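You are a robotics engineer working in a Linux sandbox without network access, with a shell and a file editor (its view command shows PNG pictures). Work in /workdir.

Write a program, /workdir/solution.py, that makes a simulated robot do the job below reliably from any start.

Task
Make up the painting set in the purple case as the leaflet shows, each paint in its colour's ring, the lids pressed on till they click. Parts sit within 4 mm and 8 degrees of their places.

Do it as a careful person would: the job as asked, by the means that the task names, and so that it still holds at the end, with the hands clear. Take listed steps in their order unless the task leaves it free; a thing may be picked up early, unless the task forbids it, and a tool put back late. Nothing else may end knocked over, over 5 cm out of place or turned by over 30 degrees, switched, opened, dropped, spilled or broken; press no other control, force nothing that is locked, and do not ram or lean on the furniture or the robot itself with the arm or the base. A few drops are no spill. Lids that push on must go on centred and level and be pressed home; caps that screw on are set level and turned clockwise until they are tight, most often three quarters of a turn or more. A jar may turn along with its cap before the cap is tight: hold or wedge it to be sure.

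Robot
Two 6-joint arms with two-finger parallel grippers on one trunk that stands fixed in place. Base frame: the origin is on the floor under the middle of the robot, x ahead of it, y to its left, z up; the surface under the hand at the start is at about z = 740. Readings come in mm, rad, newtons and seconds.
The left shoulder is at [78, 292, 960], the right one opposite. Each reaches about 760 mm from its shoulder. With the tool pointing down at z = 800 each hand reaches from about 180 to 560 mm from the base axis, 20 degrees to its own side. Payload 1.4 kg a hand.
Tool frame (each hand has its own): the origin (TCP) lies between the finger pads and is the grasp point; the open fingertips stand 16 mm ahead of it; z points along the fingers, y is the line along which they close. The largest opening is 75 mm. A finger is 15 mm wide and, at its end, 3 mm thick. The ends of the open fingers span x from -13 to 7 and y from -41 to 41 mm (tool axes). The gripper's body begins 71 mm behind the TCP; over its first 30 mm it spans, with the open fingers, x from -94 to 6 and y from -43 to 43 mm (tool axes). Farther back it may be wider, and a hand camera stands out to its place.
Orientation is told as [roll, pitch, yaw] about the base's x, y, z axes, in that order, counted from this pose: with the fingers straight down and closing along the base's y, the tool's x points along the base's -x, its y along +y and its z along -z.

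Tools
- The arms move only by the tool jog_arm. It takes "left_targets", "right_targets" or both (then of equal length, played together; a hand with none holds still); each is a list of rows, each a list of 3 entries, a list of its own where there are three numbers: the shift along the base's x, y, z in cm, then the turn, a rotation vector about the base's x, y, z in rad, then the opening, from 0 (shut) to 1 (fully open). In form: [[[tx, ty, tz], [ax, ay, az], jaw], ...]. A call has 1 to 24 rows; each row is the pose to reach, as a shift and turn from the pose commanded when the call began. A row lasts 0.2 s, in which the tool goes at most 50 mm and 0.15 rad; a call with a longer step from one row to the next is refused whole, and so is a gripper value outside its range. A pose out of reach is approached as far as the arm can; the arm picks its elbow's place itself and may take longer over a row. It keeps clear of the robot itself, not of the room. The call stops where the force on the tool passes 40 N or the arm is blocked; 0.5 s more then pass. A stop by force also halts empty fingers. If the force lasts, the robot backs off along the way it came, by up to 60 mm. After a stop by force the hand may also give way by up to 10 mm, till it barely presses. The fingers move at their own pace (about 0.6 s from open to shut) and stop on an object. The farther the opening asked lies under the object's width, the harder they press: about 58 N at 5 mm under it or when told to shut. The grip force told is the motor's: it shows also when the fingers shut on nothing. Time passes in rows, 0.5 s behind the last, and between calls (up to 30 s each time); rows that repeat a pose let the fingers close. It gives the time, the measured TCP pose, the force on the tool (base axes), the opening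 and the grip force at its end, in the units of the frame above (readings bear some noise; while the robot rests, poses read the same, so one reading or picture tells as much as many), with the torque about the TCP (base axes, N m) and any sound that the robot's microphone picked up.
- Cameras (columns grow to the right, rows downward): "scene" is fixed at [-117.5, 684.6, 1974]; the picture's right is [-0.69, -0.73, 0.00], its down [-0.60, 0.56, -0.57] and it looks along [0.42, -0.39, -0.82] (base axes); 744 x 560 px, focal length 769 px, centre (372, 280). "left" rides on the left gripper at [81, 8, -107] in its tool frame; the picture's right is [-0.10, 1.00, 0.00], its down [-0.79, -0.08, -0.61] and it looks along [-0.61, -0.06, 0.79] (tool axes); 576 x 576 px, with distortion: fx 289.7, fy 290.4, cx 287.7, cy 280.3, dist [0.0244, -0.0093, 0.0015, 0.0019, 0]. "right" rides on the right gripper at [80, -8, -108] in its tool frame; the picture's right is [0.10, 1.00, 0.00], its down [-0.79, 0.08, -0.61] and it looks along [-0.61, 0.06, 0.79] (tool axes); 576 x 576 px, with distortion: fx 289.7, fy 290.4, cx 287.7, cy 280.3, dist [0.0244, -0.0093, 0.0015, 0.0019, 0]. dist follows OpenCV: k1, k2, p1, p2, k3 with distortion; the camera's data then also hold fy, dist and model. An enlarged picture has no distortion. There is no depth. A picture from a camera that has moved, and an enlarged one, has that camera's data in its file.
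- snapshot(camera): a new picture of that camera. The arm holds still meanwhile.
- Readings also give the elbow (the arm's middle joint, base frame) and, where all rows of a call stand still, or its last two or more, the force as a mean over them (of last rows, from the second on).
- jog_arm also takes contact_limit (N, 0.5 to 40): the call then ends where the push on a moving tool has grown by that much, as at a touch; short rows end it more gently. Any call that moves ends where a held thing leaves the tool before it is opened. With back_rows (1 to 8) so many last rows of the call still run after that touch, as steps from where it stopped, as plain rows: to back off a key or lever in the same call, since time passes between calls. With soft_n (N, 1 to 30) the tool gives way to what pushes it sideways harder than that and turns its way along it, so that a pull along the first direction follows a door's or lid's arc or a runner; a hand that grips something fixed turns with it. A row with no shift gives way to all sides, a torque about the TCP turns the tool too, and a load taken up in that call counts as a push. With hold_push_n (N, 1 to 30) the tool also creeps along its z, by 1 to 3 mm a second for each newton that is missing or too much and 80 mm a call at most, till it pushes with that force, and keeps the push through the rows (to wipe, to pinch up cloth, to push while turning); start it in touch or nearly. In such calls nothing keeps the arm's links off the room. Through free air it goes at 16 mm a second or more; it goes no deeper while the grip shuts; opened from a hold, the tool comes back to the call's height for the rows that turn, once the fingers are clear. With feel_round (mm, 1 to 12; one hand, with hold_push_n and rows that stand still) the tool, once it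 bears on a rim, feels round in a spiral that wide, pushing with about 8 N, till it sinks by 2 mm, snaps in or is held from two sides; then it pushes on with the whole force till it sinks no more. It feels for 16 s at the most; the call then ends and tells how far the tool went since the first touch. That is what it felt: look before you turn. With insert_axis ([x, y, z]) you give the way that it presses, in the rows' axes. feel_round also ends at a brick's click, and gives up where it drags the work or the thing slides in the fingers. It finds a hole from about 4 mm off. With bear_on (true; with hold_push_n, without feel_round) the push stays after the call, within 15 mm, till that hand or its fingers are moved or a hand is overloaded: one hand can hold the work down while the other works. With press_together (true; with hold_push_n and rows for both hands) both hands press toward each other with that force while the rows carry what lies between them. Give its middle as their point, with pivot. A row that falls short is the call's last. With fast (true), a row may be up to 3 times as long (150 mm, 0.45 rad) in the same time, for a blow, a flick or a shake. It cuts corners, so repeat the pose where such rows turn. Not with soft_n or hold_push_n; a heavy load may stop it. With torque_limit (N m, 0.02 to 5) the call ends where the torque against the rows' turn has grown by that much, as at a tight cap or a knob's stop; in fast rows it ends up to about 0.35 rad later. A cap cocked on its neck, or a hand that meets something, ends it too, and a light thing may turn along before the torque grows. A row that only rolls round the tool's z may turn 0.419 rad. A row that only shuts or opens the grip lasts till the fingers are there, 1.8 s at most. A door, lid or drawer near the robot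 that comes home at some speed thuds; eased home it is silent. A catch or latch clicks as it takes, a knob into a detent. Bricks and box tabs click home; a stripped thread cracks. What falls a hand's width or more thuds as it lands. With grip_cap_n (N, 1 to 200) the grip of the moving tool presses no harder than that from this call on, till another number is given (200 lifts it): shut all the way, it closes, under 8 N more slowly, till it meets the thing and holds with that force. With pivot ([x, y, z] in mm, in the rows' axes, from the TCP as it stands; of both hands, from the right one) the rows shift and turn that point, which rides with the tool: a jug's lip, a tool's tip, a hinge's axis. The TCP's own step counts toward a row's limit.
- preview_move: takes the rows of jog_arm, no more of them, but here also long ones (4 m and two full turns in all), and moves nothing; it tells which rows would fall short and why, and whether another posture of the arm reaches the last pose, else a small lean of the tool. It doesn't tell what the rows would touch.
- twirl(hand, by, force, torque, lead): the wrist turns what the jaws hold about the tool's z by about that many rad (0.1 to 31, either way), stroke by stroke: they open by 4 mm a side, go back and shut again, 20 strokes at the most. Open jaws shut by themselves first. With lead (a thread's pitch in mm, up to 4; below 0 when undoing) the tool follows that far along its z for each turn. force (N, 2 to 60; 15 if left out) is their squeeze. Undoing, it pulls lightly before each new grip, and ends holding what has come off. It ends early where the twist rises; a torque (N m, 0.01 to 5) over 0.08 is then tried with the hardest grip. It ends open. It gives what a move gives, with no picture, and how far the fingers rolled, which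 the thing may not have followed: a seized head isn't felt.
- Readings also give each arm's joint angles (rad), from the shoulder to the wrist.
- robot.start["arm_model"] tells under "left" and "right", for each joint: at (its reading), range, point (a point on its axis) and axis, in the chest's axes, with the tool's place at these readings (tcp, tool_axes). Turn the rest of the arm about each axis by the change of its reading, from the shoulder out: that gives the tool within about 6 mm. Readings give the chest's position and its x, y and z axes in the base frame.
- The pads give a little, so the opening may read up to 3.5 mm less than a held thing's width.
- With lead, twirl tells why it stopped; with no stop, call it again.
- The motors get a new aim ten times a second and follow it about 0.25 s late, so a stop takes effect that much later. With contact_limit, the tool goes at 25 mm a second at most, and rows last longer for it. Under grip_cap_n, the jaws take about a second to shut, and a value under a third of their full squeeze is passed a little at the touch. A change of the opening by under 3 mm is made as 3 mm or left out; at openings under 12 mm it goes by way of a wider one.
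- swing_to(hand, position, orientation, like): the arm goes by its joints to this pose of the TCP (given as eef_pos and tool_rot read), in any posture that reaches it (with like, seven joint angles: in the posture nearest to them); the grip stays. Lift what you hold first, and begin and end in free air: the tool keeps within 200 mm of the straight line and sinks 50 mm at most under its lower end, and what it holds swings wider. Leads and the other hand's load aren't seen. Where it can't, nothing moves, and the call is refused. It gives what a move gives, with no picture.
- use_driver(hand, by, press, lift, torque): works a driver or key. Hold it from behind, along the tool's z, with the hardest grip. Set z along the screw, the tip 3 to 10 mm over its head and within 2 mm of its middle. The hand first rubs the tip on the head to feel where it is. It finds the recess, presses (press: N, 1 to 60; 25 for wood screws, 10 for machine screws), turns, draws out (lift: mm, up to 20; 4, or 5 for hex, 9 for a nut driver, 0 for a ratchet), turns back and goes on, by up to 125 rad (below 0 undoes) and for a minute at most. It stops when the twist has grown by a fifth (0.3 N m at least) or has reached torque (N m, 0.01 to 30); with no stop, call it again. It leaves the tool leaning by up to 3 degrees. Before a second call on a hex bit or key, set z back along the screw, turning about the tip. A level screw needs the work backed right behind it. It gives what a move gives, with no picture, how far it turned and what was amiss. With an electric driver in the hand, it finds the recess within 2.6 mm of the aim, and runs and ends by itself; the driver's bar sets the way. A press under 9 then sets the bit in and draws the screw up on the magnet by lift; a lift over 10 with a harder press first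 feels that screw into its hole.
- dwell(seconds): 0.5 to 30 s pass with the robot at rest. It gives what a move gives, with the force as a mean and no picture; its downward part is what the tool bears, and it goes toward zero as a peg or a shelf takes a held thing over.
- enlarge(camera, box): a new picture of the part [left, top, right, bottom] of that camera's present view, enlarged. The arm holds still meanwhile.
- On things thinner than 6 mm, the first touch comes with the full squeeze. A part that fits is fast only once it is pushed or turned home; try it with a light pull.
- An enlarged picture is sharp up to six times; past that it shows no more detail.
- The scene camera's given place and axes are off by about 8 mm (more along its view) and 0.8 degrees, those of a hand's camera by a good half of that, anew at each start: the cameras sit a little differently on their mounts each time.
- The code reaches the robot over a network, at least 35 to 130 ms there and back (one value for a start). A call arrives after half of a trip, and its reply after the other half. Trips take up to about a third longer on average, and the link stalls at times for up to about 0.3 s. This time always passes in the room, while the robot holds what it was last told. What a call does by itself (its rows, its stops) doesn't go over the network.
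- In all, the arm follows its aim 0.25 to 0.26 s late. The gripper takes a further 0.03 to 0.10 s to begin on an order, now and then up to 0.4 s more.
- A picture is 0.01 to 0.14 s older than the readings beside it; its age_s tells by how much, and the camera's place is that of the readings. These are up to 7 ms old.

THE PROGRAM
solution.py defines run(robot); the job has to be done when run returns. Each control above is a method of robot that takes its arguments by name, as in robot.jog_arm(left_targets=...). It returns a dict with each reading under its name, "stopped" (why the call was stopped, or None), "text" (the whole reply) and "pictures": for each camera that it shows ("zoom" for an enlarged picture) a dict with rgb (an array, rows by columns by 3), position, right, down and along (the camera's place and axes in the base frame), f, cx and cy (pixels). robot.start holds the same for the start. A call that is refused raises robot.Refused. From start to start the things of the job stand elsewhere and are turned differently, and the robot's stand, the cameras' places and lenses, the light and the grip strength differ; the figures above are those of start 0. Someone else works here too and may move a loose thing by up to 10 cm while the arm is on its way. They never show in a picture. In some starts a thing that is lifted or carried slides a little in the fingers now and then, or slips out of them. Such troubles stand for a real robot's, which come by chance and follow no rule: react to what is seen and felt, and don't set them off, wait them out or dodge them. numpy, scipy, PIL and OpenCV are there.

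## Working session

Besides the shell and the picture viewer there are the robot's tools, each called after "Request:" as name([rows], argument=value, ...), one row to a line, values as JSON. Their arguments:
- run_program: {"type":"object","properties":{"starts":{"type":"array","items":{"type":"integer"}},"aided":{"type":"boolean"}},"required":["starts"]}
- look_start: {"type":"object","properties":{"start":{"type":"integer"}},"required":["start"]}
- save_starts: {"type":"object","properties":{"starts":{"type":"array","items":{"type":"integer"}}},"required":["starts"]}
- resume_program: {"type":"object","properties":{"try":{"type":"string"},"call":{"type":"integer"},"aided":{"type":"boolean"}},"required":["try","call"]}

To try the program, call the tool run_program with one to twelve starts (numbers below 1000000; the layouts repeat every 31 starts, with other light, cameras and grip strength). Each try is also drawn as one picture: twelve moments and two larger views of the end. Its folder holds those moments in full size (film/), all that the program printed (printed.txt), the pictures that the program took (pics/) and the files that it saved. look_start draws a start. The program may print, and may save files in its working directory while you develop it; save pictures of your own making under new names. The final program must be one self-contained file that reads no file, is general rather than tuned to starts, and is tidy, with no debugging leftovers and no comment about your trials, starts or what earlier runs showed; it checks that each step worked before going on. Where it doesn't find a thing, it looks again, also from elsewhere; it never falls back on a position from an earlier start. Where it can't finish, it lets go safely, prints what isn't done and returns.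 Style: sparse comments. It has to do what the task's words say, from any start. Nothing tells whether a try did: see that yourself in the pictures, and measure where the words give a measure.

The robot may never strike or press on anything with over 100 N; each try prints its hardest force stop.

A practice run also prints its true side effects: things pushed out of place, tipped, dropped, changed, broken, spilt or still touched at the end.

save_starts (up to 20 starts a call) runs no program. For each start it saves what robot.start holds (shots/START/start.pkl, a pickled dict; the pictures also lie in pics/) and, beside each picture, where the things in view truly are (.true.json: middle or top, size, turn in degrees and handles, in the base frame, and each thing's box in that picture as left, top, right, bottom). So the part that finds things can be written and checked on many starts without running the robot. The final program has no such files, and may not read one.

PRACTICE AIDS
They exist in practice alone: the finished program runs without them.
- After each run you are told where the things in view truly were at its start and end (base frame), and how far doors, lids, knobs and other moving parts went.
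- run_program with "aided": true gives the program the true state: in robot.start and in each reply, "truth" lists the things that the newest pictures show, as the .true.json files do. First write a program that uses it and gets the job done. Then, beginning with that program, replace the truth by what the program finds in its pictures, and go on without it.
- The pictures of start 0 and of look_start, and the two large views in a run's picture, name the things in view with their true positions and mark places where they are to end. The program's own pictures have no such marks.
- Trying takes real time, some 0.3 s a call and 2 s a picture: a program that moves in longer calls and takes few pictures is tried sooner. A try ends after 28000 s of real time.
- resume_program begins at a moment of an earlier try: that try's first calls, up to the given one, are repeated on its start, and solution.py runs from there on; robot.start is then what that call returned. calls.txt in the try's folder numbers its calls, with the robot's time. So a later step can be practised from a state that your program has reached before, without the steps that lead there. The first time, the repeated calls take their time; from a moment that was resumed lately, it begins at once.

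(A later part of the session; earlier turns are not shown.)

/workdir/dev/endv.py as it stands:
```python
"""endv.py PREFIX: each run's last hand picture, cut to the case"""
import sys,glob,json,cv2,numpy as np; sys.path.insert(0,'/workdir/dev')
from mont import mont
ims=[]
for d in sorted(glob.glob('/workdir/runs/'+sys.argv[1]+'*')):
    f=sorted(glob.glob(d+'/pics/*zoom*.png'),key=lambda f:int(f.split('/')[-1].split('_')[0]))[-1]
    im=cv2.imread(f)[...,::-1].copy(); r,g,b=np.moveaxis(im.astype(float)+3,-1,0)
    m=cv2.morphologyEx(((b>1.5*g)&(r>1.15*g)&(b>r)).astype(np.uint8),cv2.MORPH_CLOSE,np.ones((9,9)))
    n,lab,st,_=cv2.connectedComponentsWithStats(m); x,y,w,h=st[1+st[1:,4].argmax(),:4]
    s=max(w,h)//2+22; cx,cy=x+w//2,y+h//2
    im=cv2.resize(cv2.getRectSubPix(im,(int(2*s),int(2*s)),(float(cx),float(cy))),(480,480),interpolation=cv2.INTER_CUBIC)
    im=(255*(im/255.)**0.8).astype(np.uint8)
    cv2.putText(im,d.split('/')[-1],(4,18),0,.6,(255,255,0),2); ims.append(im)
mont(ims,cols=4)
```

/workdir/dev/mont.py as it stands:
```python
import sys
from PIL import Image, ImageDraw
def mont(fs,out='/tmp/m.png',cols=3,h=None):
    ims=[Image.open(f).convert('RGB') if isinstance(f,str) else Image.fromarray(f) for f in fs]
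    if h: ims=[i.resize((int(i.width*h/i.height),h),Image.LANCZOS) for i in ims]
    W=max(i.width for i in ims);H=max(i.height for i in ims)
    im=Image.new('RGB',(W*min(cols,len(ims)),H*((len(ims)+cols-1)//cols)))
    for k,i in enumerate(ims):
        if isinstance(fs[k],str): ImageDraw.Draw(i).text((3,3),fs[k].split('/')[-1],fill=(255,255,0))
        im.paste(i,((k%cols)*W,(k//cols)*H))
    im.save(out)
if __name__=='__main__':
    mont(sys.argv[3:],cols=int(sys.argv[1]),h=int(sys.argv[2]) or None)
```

Request:
run_program(starts=[248,253,255,256,258,267,268,270,271,272,273,275], aided=true)

```text
start 248: the program ran to its end; ended at 798 s after 399 calls; force stops 0; side effects: none; picture: runs/046_start248/film.png
truly, at the start (base frame, mm): painting set case middle [519.0, 75.0, 749.0], turned -90.0 degrees; chunky plaster star middle [751.0, 430.0, 749.0], turned -16.0 degrees; chunky plaster butterfly middle [330.0, -10.0, 749.0], turned 98.0 degrees; chunky plaster daisy middle [692.0, 288.0, 749.0], turned 69.0 degrees; chunky plaster frog middle [670.0, 529.0, 749.0], turned -77.0 degrees; chunky plaster heart middle [681.0, 101.0, 749.0], turned -42.0 degrees; chunky plaster paw middle [469.0, 498.0, 752.0], turned 176.0 degrees; red paint pot middle [381.0, -142.0, 755.0], turned 10.0 degrees; yellow paint pot middle [419.0, -233.0, 755.0], turned 163.0 degrees; green paint pot middle [623.0, -226.0, 755.0], turned -80.0 degrees; blue paint pot middle [711.0, 17.0, 755.0], turned 70.0 degrees; pink paint pot middle [689.0, -153.0, 755.0], turned -175.0 degrees; chunky paint brush middle [356.0, 398.0, 757.0], turned -174.0 degrees; chunky paint brush middle [400.0, 403.0, 757.0], turned -174.0 degrees; paint pot lid middle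 [373.0, 76.0, 746.0], turned -158.0 degrees; paint pot lid middle [365.0, -302.0, 746.0], turned -96.0 degrees
truly, at the end (base frame, mm): painting set case middle [521.0, 66.0, 749.0], turned -90.0 degrees; chunky plaster star middle [525.0, 136.0, 757.0], turned -19.0 degrees; chunky plaster butterfly middle [522.0, 66.0, 757.0], turned -91.0 degrees; chunky plaster daisy middle [523.0, -3.0, 757.0], turned -30.0 degrees; chunky plaster frog middle [463.0, 134.0, 757.0], turned -90.0 degrees; chunky plaster heart middle [458.0, 64.0, 757.0], turned -91.0 degrees; chunky plaster paw middle [459.0, -2.0, 757.0], turned -91.0 degrees; red paint pot middle [590.0, 176.0, 763.0], turned -44.0 degrees; yellow paint pot middle [589.0, 120.0, 763.0], turned 172.0 degrees; green paint pot middle [588.0, 66.0, 763.0], turned -46.0 degrees; blue paint pot middle [588.0, 8.0, 763.0], turned 29.0 degrees; pink paint pot middle [588.0, -47.0, 763.0], turned -132.0 degrees; chunky paint brush middle [491.0, -63.0, 753.0], turned -90.0 degrees; chunky paint brush middle [493.0, 194.0, 753.0], turned -91.0 degrees; paint pot lid middle [589.0, 120.0, 775.0], turned -147.0 degrees; paint pot lid middle [588.0, 8.0, 775.0], turned -137.0 degrees
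star: stopped in row 21 (left hand): the held thing left the tool; the commanded pose is now the measured one
[69] SETBACK star stopped in row 21 (left hand):
star: it has left the fingers
[69] SETBACK star it has left the fingers
pink: it is not where it was
[233] SETBACK pink it is not where it was
yellow: something holds the hand up
[249] SETBACK yellow something holds the hand up
The set is made up.
[399] clock 797.80

start 253: the program ran to its end; ended at 820 s after 421 calls; force stops 0; side effects: none; picture: runs/046_start253/film.png
truly, at the start (base frame, mm): painting set case middle [519.0, 25.0, 749.0], turned -90.0 degrees; chunky plaster star middle [697.0, 148.0, 749.0], turned 8.0 degrees; chunky plaster butterfly middle [720.0, -3.0, 749.0], turned -83.0 degrees; chunky plaster daisy middle [724.0, 348.0, 749.0], turned 131.0 degrees; chunky plaster frog middle [458.0, 440.0, 752.0], turned -9.0 degrees; chunky plaster heart middle [574.0, 537.0, 749.0], turned -57.0 degrees; chunky plaster paw middle [386.0, 490.0, 749.0], turned 159.0 degrees; red paint pot middle [796.0, -340.0, 755.0], turned 179.0 degrees; yellow paint pot middle [385.0, -300.0, 755.0], turned 122.0 degrees; green paint pot middle [688.0, -151.0, 755.0], turned 40.0 degrees; blue paint pot middle [374.0, -74.0, 755.0], turned 49.0 degrees; pink paint pot middle [507.0, -361.0, 755.0], turned -142.0 degrees; chunky paint brush middle [363.0, 284.0, 757.0], turned -180.0 degrees; chunky paint brush middle [407.0, 284.0, 757.0], turned -180.0 degrees; paint pot lid middle [709.0, -257.0, 746.0], turned -147.0 degrees; paint pot lid middle [360.0, -10.0, 746.0], turned 99.0 degrees
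truly, at the end (base frame, mm): painting set case middle [516.0, 24.0, 749.0], turned -91.0 degrees; chunky plaster star middle [520.0, 93.0, 757.0], turned -19.0 degrees; chunky plaster butterfly middle [518.0, 26.0, 757.0], turned -91.0 degrees; chunky plaster daisy middle [518.0, -45.0, 757.0], turned 30.0 degrees; chunky plaster frog middle [456.0, 93.0, 757.0], turned -95.0 degrees; chunky plaster heart middle [455.0, 24.0, 757.0], turned -91.0 degrees; chunky plaster paw middle [455.0, -42.0, 757.0], turned -90.0 degrees; red paint pot middle [585.0, 135.0, 763.0], turned -42.0 degrees; yellow paint pot middle [584.0, 79.0, 763.0], turned 100.0 degrees; green paint pot middle [584.0, 24.0, 763.0], turned 42.0 degrees; blue paint pot middle [582.0, -33.0, 763.0], turned 17.0 degrees; pink paint pot middle [583.0, -88.0, 763.0], turned -90.0 degrees; chunky paint brush middle [486.0, -104.0, 753.0], turned -91.0 degrees; chunky paint brush middle [488.0, 152.0, 753.0], turned -91.0 degrees; paint pot lid middle [584.0, 24.0, 775.0], turned -148.0 degrees; paint pot lid middle [584.0, 79.0, 775.0], turned 88.0 degrees
pink: it is not where it was
[270] SETBACK pink it is not where it was
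The set is made up.
[421] clock 819.50

start 255: the program ran to its end; ended at 729 s after 360 calls; force stops 0; side effects: none; picture: runs/046_start255/film.png
truly, at the start (base frame, mm): painting set case middle [576.0, -14.0, 749.0], turned -85.0 degrees; chunky plaster star middle [401.0, 178.0, 749.0], turned -177.0 degrees; chunky plaster butterfly middle [346.0, 98.0, 749.0], turned 30.0 degrees; chunky plaster daisy middle [610.0, 291.0, 749.0], turned 86.0 degrees; chunky plaster frog middle [619.0, 217.0, 749.0], turned -75.0 degrees; chunky plaster heart middle [668.0, 372.0, 749.0], turned 123.0 degrees; chunky plaster paw middle [346.0, 457.0, 749.0], turned 58.0 degrees; red paint pot middle [780.0, -381.0, 755.0], turned -146.0 degrees; yellow paint pot middle [311.0, 21.0, 755.0], turned 46.0 degrees; green paint pot middle [420.0, -272.0, 755.0], turned -104.0 degrees; blue paint pot middle [567.0, -239.0, 755.0], turned -25.0 degrees; pink paint pot middle [410.0, -176.0, 755.0], turned -106.0 degrees; chunky paint brush middle [306.0, 334.0, 757.0], turned -176.0 degrees; chunky paint brush middle [350.0, 337.0, 757.0], turned -176.0 degrees; paint pot lid middle [329.0, -102.0, 746.0], turned -67.0 degrees; paint pot lid middle [596.0, -320.0, 746.0], turned -154.0 degrees
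truly, at the end (base frame, mm): painting set case middle [568.0, -13.0, 749.0], turned -86.0 degrees; chunky plaster star middle [568.0, 53.0, 757.0], turned -157.0 degrees; chunky plaster butterfly middle [570.0, -10.0, 757.0], turned -86.0 degrees; chunky plaster daisy middle [576.0, -81.0, 757.0], turned 95.0 degrees; chunky plaster frog middle [504.0, 50.0, 757.0], turned -86.0 degrees; chunky plaster heart middle [507.0, -17.0, 757.0], turned -86.0 degrees; chunky plaster paw middle [514.0, -86.0, 757.0], turned -85.0 degrees; red paint pot middle [628.0, 104.0, 763.0], turned -15.0 degrees; yellow paint pot middle [632.0, 48.0, 763.0], turned 141.0 degrees; green paint pot middle [636.0, -7.0, 763.0], turned -79.0 degrees; blue paint pot middle [640.0, -63.0, 763.0], turned 0.0 degrees; pink paint pot middle [644.0, -119.0, 763.0], turned -97.0 degrees; chunky paint brush middle [530.0, 113.0, 753.0], turned -86.0 degrees; chunky paint brush middle [550.0, -143.0, 753.0], turned -86.0 degrees; paint pot lid middle [628.0, 104.0, 775.0], turned 19.0 degrees; paint pot lid middle [640.0, -63.0, 775.0], turned -179.0 degrees
The set is made up.
[360] clock 729.20

start 256: the program ran to its end; ended at 692 s after 345 calls; force stops 0; side effects: none; picture: runs/046_start256/film.png
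truly, at the start (base frame, mm): painting set case middle [512.0, -4.0, 749.0], turned -6.0 degrees; chunky plaster star middle [475.0, 379.0, 752.0], turned -160.0 degrees; chunky plaster butterfly middle [539.0, 164.0, 749.0], turned -147.0 degrees; chunky plaster daisy middle [629.0, 286.0, 749.0], turned -179.0 degrees; chunky plaster frog middle [627.0, 208.0, 749.0], turned -61.0 degrees; chunky plaster heart middle [669.0, 393.0, 749.0], turned 70.0 degrees; chunky plaster paw middle [310.0, 226.0, 749.0], turned 134.0 degrees; red paint pot middle [306.0, 6.0, 755.0], turned -45.0 degrees; yellow paint pot middle [415.0, -420.0, 755.0], turned 79.0 degrees; green paint pot middle [553.0, -214.0, 755.0], turned 30.0 degrees; blue paint pot middle [594.0, -304.0, 755.0], turned 126.0 degrees; pink paint pot middle [614.0, -224.0, 755.0], turned 138.0 degrees; chunky paint brush middle [308.0, 371.0, 757.0], turned 169.0 degrees; chunky paint brush middle [351.0, 363.0, 757.0], turned 169.0 degrees; paint pot lid middle [757.0, -354.0, 746.0], turned -155.0 degrees; paint pot lid middle [476.0, -420.0, 746.0], turned 65.0 degrees
truly, at the end (base frame, mm): painting set case middle [508.0, -5.0, 749.0], turned -6.0 degrees; chunky plaster star middle [441.0, 3.0, 757.0], turned 138.0 degrees; chunky plaster butterfly middle [508.0, -4.0, 757.0], turned -6.0 degrees; chunky plaster daisy middle [577.0, -9.0, 757.0], turned 174.0 degrees; chunky plaster frog middle [435.0, -58.0, 757.0], turned -5.0 degrees; chunky plaster heart middle [503.0, -68.0, 757.0], turned -6.0 degrees; chunky plaster paw middle [571.0, -71.0, 757.0], turned -6.0 degrees; red paint pot middle [403.0, 75.0, 763.0], turned -49.0 degrees; yellow paint pot middle [459.0, 69.0, 763.0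], turned 103.0 degrees; green paint pot middle [515.0, 64.0, 763.0], turned 65.0 degrees; blue paint pot middle [571.0, 57.0, 763.0], turned 138.0 degrees; pink paint pot middle [627.0, 51.0, 763.0], turned 172.0 degrees; chunky paint brush middle [378.0, -21.0, 753.0], turned 174.0 degrees; chunky paint brush middle [633.0, -46.0, 753.0], turned -6.0 degrees; paint pot lid middle [627.0, 51.0, 775.0], turned -19.0 degrees; paint pot lid middle [403.0, 75.0, 775.0], turned 102.0 degrees
The set is made up.
[345] clock 692.00

start 258: the program ran to its end; ended at 879 s after 443 calls; force stops 0; side effects: none; picture: runs/046_start258/film.png
truly, at the start (base frame, mm): painting set case middle [557.0, 108.0, 749.0], turned -174.0 degrees; chunky plaster star middle [680.0, 600.0, 749.0], turned -80.0 degrees; chunky plaster butterfly middle [487.0, 287.0, 749.0], turned 155.0 degrees; chunky plaster daisy middle [501.0, 628.0, 749.0], turned 35.0 degrees; chunky plaster frog middle [341.0, 112.0, 749.0], turned -99.0 degrees; chunky plaster heart middle [328.0, 306.0, 749.0], turned -163.0 degrees; chunky plaster paw middle [366.0, 570.0, 749.0], turned -18.0 degrees; red paint pot middle [394.0, -254.0, 755.0], turned -148.0 degrees; yellow paint pot middle [590.0, -290.0, 755.0], turned -51.0 degrees; green paint pot middle [476.0, -190.0, 755.0], turned -155.0 degrees; blue paint pot middle [490.0, -128.0, 755.0], turned 24.0 degrees; pink paint pot middle [565.0, -212.0, 755.0], turned -13.0 degrees; chunky paint brush middle [374.0, 436.0, 757.0], turned 170.0 degrees; chunky paint brush middle [417.0, 428.0, 757.0], turned 170.0 degrees; paint pot lid middle [336.0, -52.0, 746.0], turned 89.0 degrees; paint pot lid middle [474.0,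 -296.0, 746.0], turned 64.0 degrees
truly, at the end (base frame, mm): painting set case middle [553.0, 108.0, 749.0], turned -175.0 degrees; chunky plaster star middle [622.0, 109.0, 757.0], turned -176.0 degrees; chunky plaster butterfly middle [556.0, 106.0, 757.0], turned -175.0 degrees; chunky plaster daisy middle [486.0, 98.0, 757.0], turned -54.0 degrees; chunky plaster frog middle [615.0, 174.0, 757.0], turned -175.0 degrees; chunky plaster heart middle [547.0, 169.0, 757.0], turned -175.0 degrees; chunky plaster paw middle [480.0, 162.0, 757.0], turned -174.0 degrees; red paint pot middle [671.0, 50.0, 763.0], turned -172.0 degrees; yellow paint pot middle [616.0, 46.0, 763.0], turned -28.0 degrees; green paint pot middle [559.0, 40.0, 763.0], turned -151.0 degrees; blue paint pot middle [503.0, 35.0, 763.0], turned 61.0 degrees; pink paint pot middle [448.0, 29.0, 763.0], turned 2.0 degrees; chunky paint brush middle [678.0, 147.0, 753.0], turned 5.0 degrees; chunky paint brush middle [423.0, 125.0, 753.0], turned 5.0 degrees; paint pot lid middle [671.0, 50.0, 775.0], turned 114.0 degrees; paint pot lid middle [448.0, 29.0, 775.0], turned -41.0 degrees
brush: there is no way to take it
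[228] SETBACK brush there is no way to take it
The set is made up.
[443] clock 879.10

start 267: the program ran to its end; ended at 727 s after 357 calls; force stops 0; side effects: none; picture: runs/046_start267/film.png
truly, at the start (base frame, mm): painting set case middle [506.0, -85.0, 749.0], turned -78.0 degrees; chunky plaster star middle [402.0, 324.0, 752.0], turned 69.0 degrees; chunky plaster butterfly middle [570.0, 144.0, 749.0], turned 170.0 degrees; chunky plaster daisy middle [496.0, 246.0, 752.0], turned -17.0 degrees; chunky plaster frog middle [412.0, 430.0, 749.0], turned -150.0 degrees; chunky plaster heart middle [296.0, 30.0, 749.0], turned 124.0 degrees; chunky plaster paw middle [639.0, 314.0, 749.0], turned -2.0 degrees; red paint pot middle [637.0, -366.0, 755.0], turned -148.0 degrees; yellow paint pot middle [575.0, -329.0, 755.0], turned 47.0 degrees; green paint pot middle [305.0, -222.0, 755.0], turned 55.0 degrees; blue paint pot middle [250.0, -366.0, 755.0], turned -88.0 degrees; pink paint pot middle [463.0, -475.0, 755.0], turned 18.0 degrees; chunky paint brush middle [250.0, 242.0, 757.0], turned -177.0 degrees; chunky paint brush middle [294.0, 244.0, 757.0], turned -177.0 degrees; paint pot lid middle [412.0, -346.0, 746.0], turned 0.0 degrees; paint pot lid middle [512.0, -304.0, 746.0], turned 84.0 degrees
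truly, at the end (base frame, mm): painting set case middle [499.0, -82.0, 749.0], turned -78.0 degrees; chunky plaster star middle [487.0, -18.0, 757.0], turned 138.0 degrees; chunky plaster butterfly middle [500.0, -81.0, 757.0], turned -78.0 degrees; chunky plaster daisy middle [517.0, -149.0, 757.0], turned -17.0 degrees; chunky plaster frog middle [427.0, -29.0, 757.0], turned -77.0 degrees; chunky plaster heart middle [439.0, -96.0, 757.0], turned -78.0 degrees; chunky plaster paw middle [456.0, -161.0, 757.0], turned -78.0 degrees; red paint pot middle [541.0, 42.0, 763.0], turned -115.0 degrees; yellow paint pot middle [553.0, -13.0, 763.0], turned 41.0 degrees; green paint pot middle [565.0, -67.0, 763.0], turned 136.0 degrees; blue paint pot middle [578.0, -122.0, 763.0], turned -173.0 degrees; pink paint pot middle [590.0, -176.0, 763.0], turned -11.0 degrees; chunky paint brush middle [499.0, -214.0, 753.0], turned -78.0 degrees; chunky paint brush middle [444.0, 37.0, 753.0], turned -78.0 degrees; paint pot lid middle [565.0, -67.0, 775.0], turned -27.0 degrees; paint pot lid middle [553.0, -13.0, 775.0], turned 127.0 degrees
The set is made up.
[357] clock 726.60

start 268: the program ran to its end; ended at 719 s after 347 calls; force stops 0; side effects: none; picture: runs/046_start268/film.png
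truly, at the start (base frame, mm): painting set case middle [427.0, 58.0, 749.0], turned -91.0 degrees; chunky plaster star middle [503.0, 425.0, 752.0], turned -31.0 degrees; chunky plaster butterfly middle [609.0, 68.0, 749.0], turned 105.0 degrees; chunky plaster daisy middle [251.0, 480.0, 749.0], turned -13.0 degrees; chunky plaster frog middle [594.0, 228.0, 749.0], turned -166.0 degrees; chunky plaster heart middle [616.0, 297.0, 749.0], turned -177.0 degrees; chunky plaster paw middle [353.0, 545.0, 749.0], turned -101.0 degrees; red paint pot middle [625.0, -7.0, 755.0], turned 164.0 degrees; yellow paint pot middle [544.0, -241.0, 755.0], turned 119.0 degrees; green paint pot middle [350.0, -176.0, 755.0], turned 92.0 degrees; blue paint pot middle [593.0, -62.0, 755.0], turned -44.0 degrees; pink paint pot middle [715.0, -218.0, 755.0], turned 86.0 degrees; chunky paint brush middle [261.0, 368.0, 757.0], turned 169.0 degrees; chunky paint brush middle [304.0, 360.0, 757.0], turned 169.0 degrees; paint pot lid middle [404.0, -237.0, 746.0], turned -14.0 degrees; paint pot lid middle [238.0, 146.0, 746.0], turned -116.0 degrees
truly, at the end (base frame, mm): painting set case middle [427.0, 57.0, 749.0], turned -91.0 degrees; chunky plaster star middle [433.0, 126.0, 757.0], turned -92.0 degrees; chunky plaster butterfly middle [427.0, 59.0, 757.0], turned -92.0 degrees; chunky plaster daisy middle [427.0, -11.0, 757.0], turned -92.0 degrees; chunky plaster frog middle [369.0, 125.0, 757.0], turned -91.0 degrees; chunky plaster heart middle [364.0, 58.0, 757.0], turned -91.0 degrees; chunky plaster paw middle [366.0, -9.0, 757.0], turned -91.0 degrees; red paint pot middle [498.0, 168.0, 763.0], turned -168.0 degrees; yellow paint pot middle [496.0, 112.0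, 763.0], turned 141.0 degrees; green paint pot middle [494.0, 56.0, 763.0], turned 91.0 degrees; blue paint pot middle [493.0, 0.0, 763.0], turned -95.0 degrees; pink paint pot middle [492.0, -56.0, 763.0], turned 26.0 degrees; chunky paint brush middle [401.0, 186.0, 753.0], turned 89.0 degrees; chunky paint brush middle [395.0, -70.0, 753.0], turned 89.0 degrees; paint pot lid middle [493.0, 0.0, 775.0], turned -85.0 degrees; paint pot lid middle [498.0, 168.0, 775.0], turned 102.0 degrees
The set is made up.
[347] clock 718.80

start 270: the program ran to its end; ended at 644 s after 332 calls; force stops 0; side effects: none; picture: runs/046_start270/film.png
truly, at the start (base frame, mm): painting set case middle [447.0, -70.0, 749.0], turned 86.0 degrees; chunky plaster star middle [423.0, 165.0, 752.0], turned -60.0 degrees; chunky plaster butterfly middle [273.0, 87.0, 749.0], turned -173.0 degrees; chunky plaster daisy middle [633.0, 242.0, 749.0], turned 116.0 degrees; chunky plaster frog middle [633.0, 120.0, 749.0], turned 19.0 degrees; chunky plaster heart middle [650.0, 365.0, 749.0], turned 149.0 degrees; chunky plaster paw middle [357.0, 441.0, 749.0], turned -37.0 degrees; red paint pot middle [549.0, -357.0, 755.0], turned 23.0 degrees; yellow paint pot middle [576.0, -422.0, 755.0], turned 154.0 degrees; green paint pot middle [474.0, -550.0, 755.0], turned -61.0 degrees; blue paint pot middle [238.0, -350.0, 755.0], turned 153.0 degrees; pink paint pot middle [346.0, -301.0, 755.0], turned -79.0 degrees; chunky paint brush middle [268.0, 197.0, 757.0], turned 177.0 degrees; chunky paint brush middle [312.0, 195.0, 757.0], turned 177.0 degrees; paint pot lid middle [269.0, -412.0, 746.0], turned 76.0 degrees; paint pot lid middle [487.0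, -449.0, 746.0], turned 125.0 degrees
truly, at the end (base frame, mm): painting set case middle [444.0, -68.0, 749.0], turned 85.0 degrees; chunky plaster star middle [434.0, -134.0, 757.0], turned 14.0 degrees; chunky plaster butterfly middle [442.0, -71.0, 757.0], turned 85.0 degrees; chunky plaster daisy middle [447.0, -1.0, 757.0], turned 25.0 degrees; chunky plaster frog middle [498.0, -141.0, 757.0], turned 86.0 degrees; chunky plaster heart middle [507.0, -72.0, 757.0], turned 85.0 degrees; chunky plaster paw middle [510.0, -5.0, 757.0], turned 86.0 degrees; red paint pot middle [367.0, -174.0, 763.0], turned 50.0 degrees; yellow paint pot middle [371.0, -118.0, 763.0], turned 0.0 degrees; green paint pot middle [376.0, -62.0, 763.0], turned 25.0 degrees; blue paint pot middle [380.0, -6.0, 763.0], turned -113.0 degrees; pink paint pot middle [385.0, 49.0, 763.0], turned 6.0 degrees; chunky paint brush middle [483.0, 57.0, 753.0], turned 85.0 degrees; chunky paint brush middle [463.0, -199.0, 753.0], turned 85.0 degrees; paint pot lid middle [376.0, -62.0, 775.0], turned 110.0 degrees; paint pot lid middle [367.0, -174.0, 775.0], turned 161.0 degrees
The set is made up.
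[332] clock 644.20

start 271: the program ran to its end; ended at 736 s after 357 calls; force stops 0; side effects: none; picture: runs/046_start271/film.png
truly, at the start (base frame, mm): painting set case middle [519.0, -75.0, 749.0], turned -90.0 degrees; chunky plaster star middle [680.0, 413.0, 749.0], turned -164.0 degrees; chunky plaster butterfly middle [362.0, -130.0, 749.0], turned 52.0 degrees; chunky plaster daisy middle [701.0, 117.0, 749.0], turned -179.0 degrees; chunky plaster frog middle [452.0, 417.0, 749.0], turned 141.0 degrees; chunky plaster heart middle [700.0, 195.0, 749.0], turned -74.0 degrees; chunky plaster paw middle [552.0, 185.0, 752.0], turned 95.0 degrees; red paint pot middle [671.0, -99.0, 755.0], turned -18.0 degrees; yellow paint pot middle [371.0, -541.0, 755.0], turned 180.0 degrees; green paint pot middle [699.0, -276.0, 755.0], turned 135.0 degrees; blue paint pot middle [701.0, -18.0, 755.0], turned -9.0 degrees; pink paint pot middle [458.0, -301.0, 755.0], turned 43.0 degrees; chunky paint brush middle [345.0, 185.0, 757.0], turned 172.0 degrees; chunky paint brush middle [388.0, 179.0, 757.0], turned 172.0 degrees; paint pot lid middle [644.0, -477.0, 746.0], turned 27.0 degrees; paint pot lid middle [677.0, -345.0, 746.0], turned 91.0 degrees
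truly, at the end (base frame, mm): painting set case middle [515.0, -75.0, 749.0], turned -90.0 degrees; chunky plaster star middle [517.0, -9.0, 757.0], turned 125.0 degrees; chunky plaster butterfly middle [517.0, -73.0, 757.0], turned -90.0 degrees; chunky plaster daisy middle [518.0, -143.0, 757.0], turned 150.0 degrees; chunky plaster frog middle [455.0, -7.0, 757.0], turned -90.0 degrees; chunky plaster heart middle [453.0, -77.0, 757.0], turned -90.0 degrees; chunky plaster paw middle [455.0, -144.0, 757.0], turned -90.0 degrees; red paint pot middle [584.0, 37.0, 763.0], turned -8.0 degrees; yellow paint pot middle [584.0, -19.0, 763.0], turned -169.0 degrees; green paint pot middle [583.0, -75.0, 763.0], turned 106.0 degrees; blue paint pot middle [584.0, -131.0, 763.0], turned -20.0 degrees; pink paint pot middle [583.0, -187.0, 763.0], turned 55.0 degrees; chunky paint brush middle [488.0, -203.0, 753.0], turned -90.0 degrees; chunky paint brush middle [488.0, 53.0, 753.0], turned 90.0 degrees; paint pot lid middle [584.0, -19.0, 775.0], turned 56.0 degrees; paint pot lid middle [584.0, 37.0, 775.0], turned 131.0 degrees
daisy: it is not where it was
[43] SETBACK daisy it is not where it was
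red: it does not show between the fingers
[219] SETBACK red it does not show between the f
The set is made up.
[357] clock 736.30

start 272: the program ran to its end; ended at 666 s after 325 calls; force stops 0; side effects: none; picture: runs/046_start272/film.png
truly, at the start (base frame, mm): painting set case middle [418.0, 157.0, 749.0], turned -176.0 degrees; chunky plaster star middle [412.0, 459.0, 752.0], turned 33.0 degrees; chunky plaster butterfly middle [194.0, 282.0, 749.0], turned -162.0 degrees; chunky plaster daisy middle [340.0, 406.0, 752.0], turned -5.0 degrees; chunky plaster frog middle [217.0, 531.0, 749.0], turned -97.0 degrees; chunky plaster heart middle [450.0, 345.0, 752.0], turned -51.0 degrees; chunky plaster paw middle [582.0, 458.0, 749.0], turned 81.0 degrees; red paint pot middle [528.0, -299.0, 755.0], turned -106.0 degrees; yellow paint pot middle [416.0, -115.0, 755.0], turned -9.0 degrees; green paint pot middle [277.0, -100.0, 755.0], turned 20.0 degrees; blue paint pot middle [355.0, -35.0, 755.0], turned 161.0 degrees; pink paint pot middle [265.0, -322.0, 755.0], turned -52.0 degrees; chunky paint brush middle [199.0, 394.0, 757.0], turned -163.0 degrees; chunky paint brush middle [241.0, 407.0, 757.0], turned -163.0 degrees; paint pot lid middle [395.0, -196.0, 746.0], turned 42.0 degrees; paint pot lid middle [587.0, -109.0, 746.0], turned -130.0 degrees
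truly, at the end (base frame, mm): painting set case middle [418.0, 157.0, 749.0], turned -177.0 degrees; chunky plaster star middle [488.0, 159.0, 757.0], turned -33.0 degrees; chunky plaster butterfly middle [418.0, 155.0, 757.0], turned -177.0 degrees; chunky plaster daisy middle [349.0, 149.0, 757.0], turned -177.0 degrees; chunky plaster frog middle [482.0, 220.0, 757.0], turned -175.0 degrees; chunky plaster heart middle [412.0, 218.0, 757.0], turned -177.0 degrees; chunky plaster paw middle [346.0, 213.0, 757.0], turned -177.0 degrees; red paint pot middle [534.0, 95.0, 763.0], turned -61.0 degrees; yellow paint pot middle [478.0, 93.0, 763.0], turned -72.0 degrees; green paint pot middle [422.0, 88.0, 763.0], turned -89.0 degrees; blue paint pot middle [366.0, 85.0, 763.0], turned 15.0 degrees; chunky paint brush middle [289.0, 178.0, 753.0], turned 4.0 degrees; chunky paint brush middle [544.0, 193.0, 753.0], turned 3.0 degrees; paint pot lid middle [310.0, 81.0, 775.0], turned -56.0 degrees; paint pot lid middle [478.0, 93.0, 775.0], turned -156.0 degrees; paint pot lid middle [422.0, 88.0, 775.0], turned -46.0 degrees
The set is made up.
[325] clock 665.60

start 273: the program ran to its end; ended at 766 s after 367 calls; force stops 0; side effects: none; picture: runs/046_start273/film.png
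truly, at the start (base frame, mm): painting set case middle [394.0, -83.0, 749.0], turned -90.0 degrees; chunky plaster star middle [530.0, 240.0, 751.0], turned -92.0 degrees; chunky plaster butterfly middle [562.0, -53.0, 749.0], turned -1.0 degrees; chunky plaster daisy middle [540.0, 432.0, 749.0], turned 82.0 degrees; chunky plaster frog middle [416.0, 199.0, 752.0], turned -113.0 degrees; chunky plaster heart middle [605.0, 22.0, 749.0], turned 88.0 degrees; chunky plaster paw middle [358.0, 388.0, 749.0], turned -21.0 degrees; red paint pot middle [235.0, -220.0, 755.0], turned -68.0 degrees; yellow paint pot middle [712.0, -427.0, 755.0], turned -64.0 degrees; green paint pot middle [468.0, -420.0, 755.0], turned -30.0 degrees; blue paint pot middle [481.0, -340.0, 755.0], turned 130.0 degrees; pink paint pot middle [560.0, -259.0, 755.0], turned 57.0 degrees; chunky paint brush middle [233.0, 204.0, 757.0], turned -177.0 degrees; chunky paint brush middle [277.0, 206.0, 757.0], turned -177.0 degrees; paint pot lid middle [398.0, -313.0, 746.0], turned 158.0 degrees; paint pot lid middle [602.0, -142.0, 746.0], turned -43.0 degrees
truly, at the end (base frame, mm): painting set case middle [392.0, -82.0, 749.0], turned -90.0 degrees; chunky plaster star middle [397.0, -16.0, 757.0], turned -163.0 degrees; chunky plaster butterfly middle [395.0, -81.0, 757.0], turned -90.0 degrees; chunky plaster daisy middle [396.0, -151.0, 757.0], turned -30.0 degrees; chunky plaster frog middle [332.0, -13.0, 757.0], turned -91.0 degrees; chunky plaster heart middle [329.0, -84.0, 757.0], turned -90.0 degrees; chunky plaster paw middle [332.0, -151.0, 757.0], turned -89.0 degrees; red paint pot middle [460.0, 30.0, 763.0], turned 29.0 degrees; yellow paint pot middle [460.0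, -26.0, 763.0], turned -105.0 degrees; green paint pot middle [460.0, -82.0, 763.0], turned -101.0 degrees; blue paint pot middle [460.0, -138.0, 763.0], turned 50.0 degrees; pink paint pot middle [459.0, -194.0, 763.0], turned -144.0 degrees; chunky paint brush middle [364.0, 46.0, 753.0], turned -90.0 degrees; chunky paint brush middle [363.0, -211.0, 753.0], turned -90.0 degrees; paint pot lid middle [460.0, -138.0, 775.0], turned 28.0 degrees; paint pot lid middle [459.0, -194.0, 775.0], turned -163.0 degrees
frog: it is not where it was
[100] SETBACK frog it is not where it was
The set is made up.
[366] clock 765.60

start 275: the program ran to its end; ended at 612 s after 309 calls; force stops 0; side effects: none; picture: runs/046_start275/film.png
truly, at the start (base frame, mm): painting set case middle [507.0, -69.0, 749.0], turned -93.0 degrees; chunky plaster star middle [522.0, 196.0, 752.0], turned 69.0 degrees; chunky plaster butterfly middle [314.0, 132.0, 749.0], turned -166.0 degrees; chunky plaster daisy middle [608.0, 218.0, 749.0], turned 72.0 degrees; chunky plaster frog middle [503.0, 480.0, 749.0], turned 52.0 degrees; chunky plaster heart middle [732.0, 289.0, 749.0], turned -102.0 degrees; chunky plaster paw middle [296.0, 441.0, 749.0], turned -7.0 degrees; red paint pot middle [507.0, -473.0, 755.0], turned 115.0 degrees; yellow paint pot middle [346.0, -354.0, 755.0], turned -3.0 degrees; green paint pot middle [317.0, -10.0, 755.0], turned 127.0 degrees; blue paint pot middle [429.0, -327.0, 755.0], turned 40.0 degrees; pink paint pot middle [617.0, -422.0, 755.0], turned -128.0 degrees; chunky paint brush middle [300.0, 292.0, 757.0], turned 173.0 degrees; chunky paint brush middle [344.0, 286.0, 757.0], turned 173.0 degrees; paint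 pot lid middle [409.0, -403.0, 746.0], turned 129.0 degrees; paint pot lid middle [642.0, -277.0, 746.0], turned 65.0 degrees
truly, at the end (base frame, mm): painting set case middle [504.0, -69.0, 749.0], turned -94.0 degrees; chunky plaster star middle [509.0, -2.0, 757.0], turned 122.0 degrees; chunky plaster butterfly middle [505.0, -68.0, 757.0], turned -94.0 degrees; chunky plaster daisy middle [503.0, -138.0, 757.0], turned 26.0 degrees; chunky plaster frog middle [449.0, 3.0, 757.0], turned -94.0 degrees; chunky plaster heart middle [442.0, -67.0, 757.0], turned -94.0 degrees; chunky plaster paw middle [439.0, -134.0, 757.0], turned -92.0 degrees; red paint pot middle [580.0, 39.0, 763.0], turned 150.0 degrees; yellow paint pot middle [575.0, -17.0, 763.0], turned -36.0 degrees; green paint pot middle [572.0, -73.0, 763.0], turned 57.0 degrees; blue paint pot middle [568.0, -128.0, 763.0], turned 7.0 degrees; pink paint pot middle [564.0, -184.0, 763.0], turned 172.0 degrees; chunky paint brush middle [483.0, 60.0, 753.0], turned -94.0 degrees; chunky paint brush middle [468.0, -195.0, 753.0], turned -94.0 degrees; paint pot lid middle [564.0, -184.0, 775.0], turned -14.0 degrees; paint pot lid middle [572.0, -73.0, 775.0], turned 31.0 degrees
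The set is made up.
[309] clock 611.80
```

```bash
cd /workdir; python3 dev/mg.py 046 | cut -c1-420; grep -E "^\[(24[0-9]|25[0-9])\]" runs/046_start248/notes.txt | cut -c1-170 | grep -v rough; echo; grep -E "^\[(21[3-9]|22[0-5])\]" runs/046_start271/notes.txt | cut -c1-170 | grep -v rough; echo;  grep -E "brush" runs/046_start258/notes.txt | grep -E "PLAN|SETB|lying|closer"| cut -c1-170; python3 dev/endv.py 046
```

```text
start248 51:DRAG; 53:DRAG; 55:DRAG; 68:STOP; 69:SET star stopped in row; 69:SET star it has left; 208:DRAG; 210:DRAG; 212:DRAG; 233:SET pink it is not; 249:SET yellow something holds the
start253 56:DRAG; 58:DRAG; 60:DRAG; 72:DRAG; 74:DRAG; 76:DRAG; 87:REGRIP; 122:REGRIP; 129:REGRIP; 155:REGRIP; 234:DRAG; 236:DRAG; 238:DRAG; 270:SET pink it is not; 355:STOP
start255 182:DRAG; 184:DRAG; 186:DRAG
start256 95:REGRIP; 100:REGRIP; 138:REGRIP; 343:seated lid 0.99 0.00
start258 114:DRAG; 116:DRAG; 118:DRAG; 129:DRAG; 131:DRAG; 133:DRAG; 144:REGRIP; 228:SET brush there is no; 322:nocase; 327:nocase; 416:STOP; 436:STOP
start267 104:REGRIP; 258:edge3 lid; 262:edge4 lid; 266:edge5 lid; 270:edge6 lid; 292:edge3 lid; 296:edge4 lid; 334:edge3 lid
start268 44:seated daisy 0.00 -0.23; 290:edge3 lid
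start270 
start271 43:SET daisy it is not; 192:DRAG; 194:DRAG; 196:DRAG; 219:confirm red 0.00 0.00; 219:SET red it does not; 336:STOP
start272 298:confirm green 0.00 0.00; 314:confirm red 0.00 0.89; 321:seated brush 0.00 1.00
start273 1:SWING; 86:REGRIP; 100:SET frog it is not; 313:edge3 lid
start275 
[242] lying yellow [ 0.2  0.5 -1. ] 739.04 0.95 0.95 1.00
[243] lying yellow [-0.  0. -0.] 739.00 0.96 0.96 1.00
[243] PLAN yellow [ 418.  -234.1] left 40.00 yellow 3.32
[245] confirm yellow [0.4 0.3 0.1] [ 0.2 -0.1  0. ] 0.96 0.89 1.00
[245] around [ 0.5  2.  -2.4] 1.68 [ 0.  -0.   0.3] miss [ 0.1  1.7 -2.5] [-0.  -0.5  2.3]
[247] confirm yellow [ 0.5 -0.1 -0. ] [ 0.2 -0.1  0. ] 0.94 0.90 1.00
[247] around [ 0.3 -0.7  2.7] -0.18 [-0.3 -0.1 -0.2] miss [-0.2 -0.5  2.8] [0.  0.8 0.3]
[249] confirm yellow [-0.5 -0.1 -0.1] [ 0.3 -0.1 -0. ] 0.97 0.89 1.00
[249] around [-0.8  0.6 -4.5] -0.20 [ 0.   0.1 -0.1] miss [-0.2  0.7 -4.4] [-0.1  0.4  2.5]
[249] SETBACK yellow something holds the hand up
[256] closer yellow [ 417.1 -232.2  741.2] ('yellow', array([ 418.1, -232.2,  738.5]), np.float64(0.24553730495172768), np.float64(0.9748163822184481)) 0.97
[256] scan right lost []
[256] PLAN yellow [ 418.1 -232.2] left 45.00 yellow 7.37

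[216] lying red [-4.  10.6  4.1] 739.70 0.91 0.91 1.00
[217] lying red [ 0.   0.  -0.2] 739.54 0.95 0.94 1.00
[217] PLAN red [670.6 -96.9] right 45.00 red 3.61
[219] confirm red [0. 0. 0.] [0. 0. 0.] 0.00 0.00 0.00
[219] SETBACK red it does not show between the f
[223] closer red [675.  -95.9 734.9] ('red', array([669.7, -98. , 739.6]), np.float64(0.05888685568819957), np.float64(0.9694851669893255)) 0.97
[223] scan right lost []
[223] PLAN red [669.7 -98. ] right 45.00 red 7.25
[225] lying red [ 1.2  0.9 -0.1] 739.46 0.93 0.93 1.00

[228] SETBACK brush there is no way to take it
[231] PLAN brush [412.6 424. ] left 12.00 slot 2 2.40
[233] lying brush [3.  5.5 2.8] 751.47 0.97 0.97 1.00
[234] lying brush [-0.  0.  0.] 751.47 0.98 0.98 1.00
[234] PLAN brush [415.6 429.6] left 12.00 slot 2 1.88
[248] PLAN brush [371.9 437.2] left 0.00 None 16.22
[250] lying brush [ 2.  -0.4 -1.2] 751.73 0.98 0.98 1.00
[251] lying brush [0.1 0.1 0.2] 751.96 0.98 0.99 1.00
[251] PLAN brush [374.1 436.9] left 0.00 None 16.22
[263] PLAN brush [379.  600.7] left 27.00 slot 1 6.72
[267] lying brush [ 0.7 -0.4 -0.3] 739.74 0.99 0.99 1.00
[268] lying brush [ 0.  -0.1  0. ] 739.78 0.99 0.99 1.00
[268] PLAN brush [379.7 600.1] left 27.00 slot 1 6.72
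```

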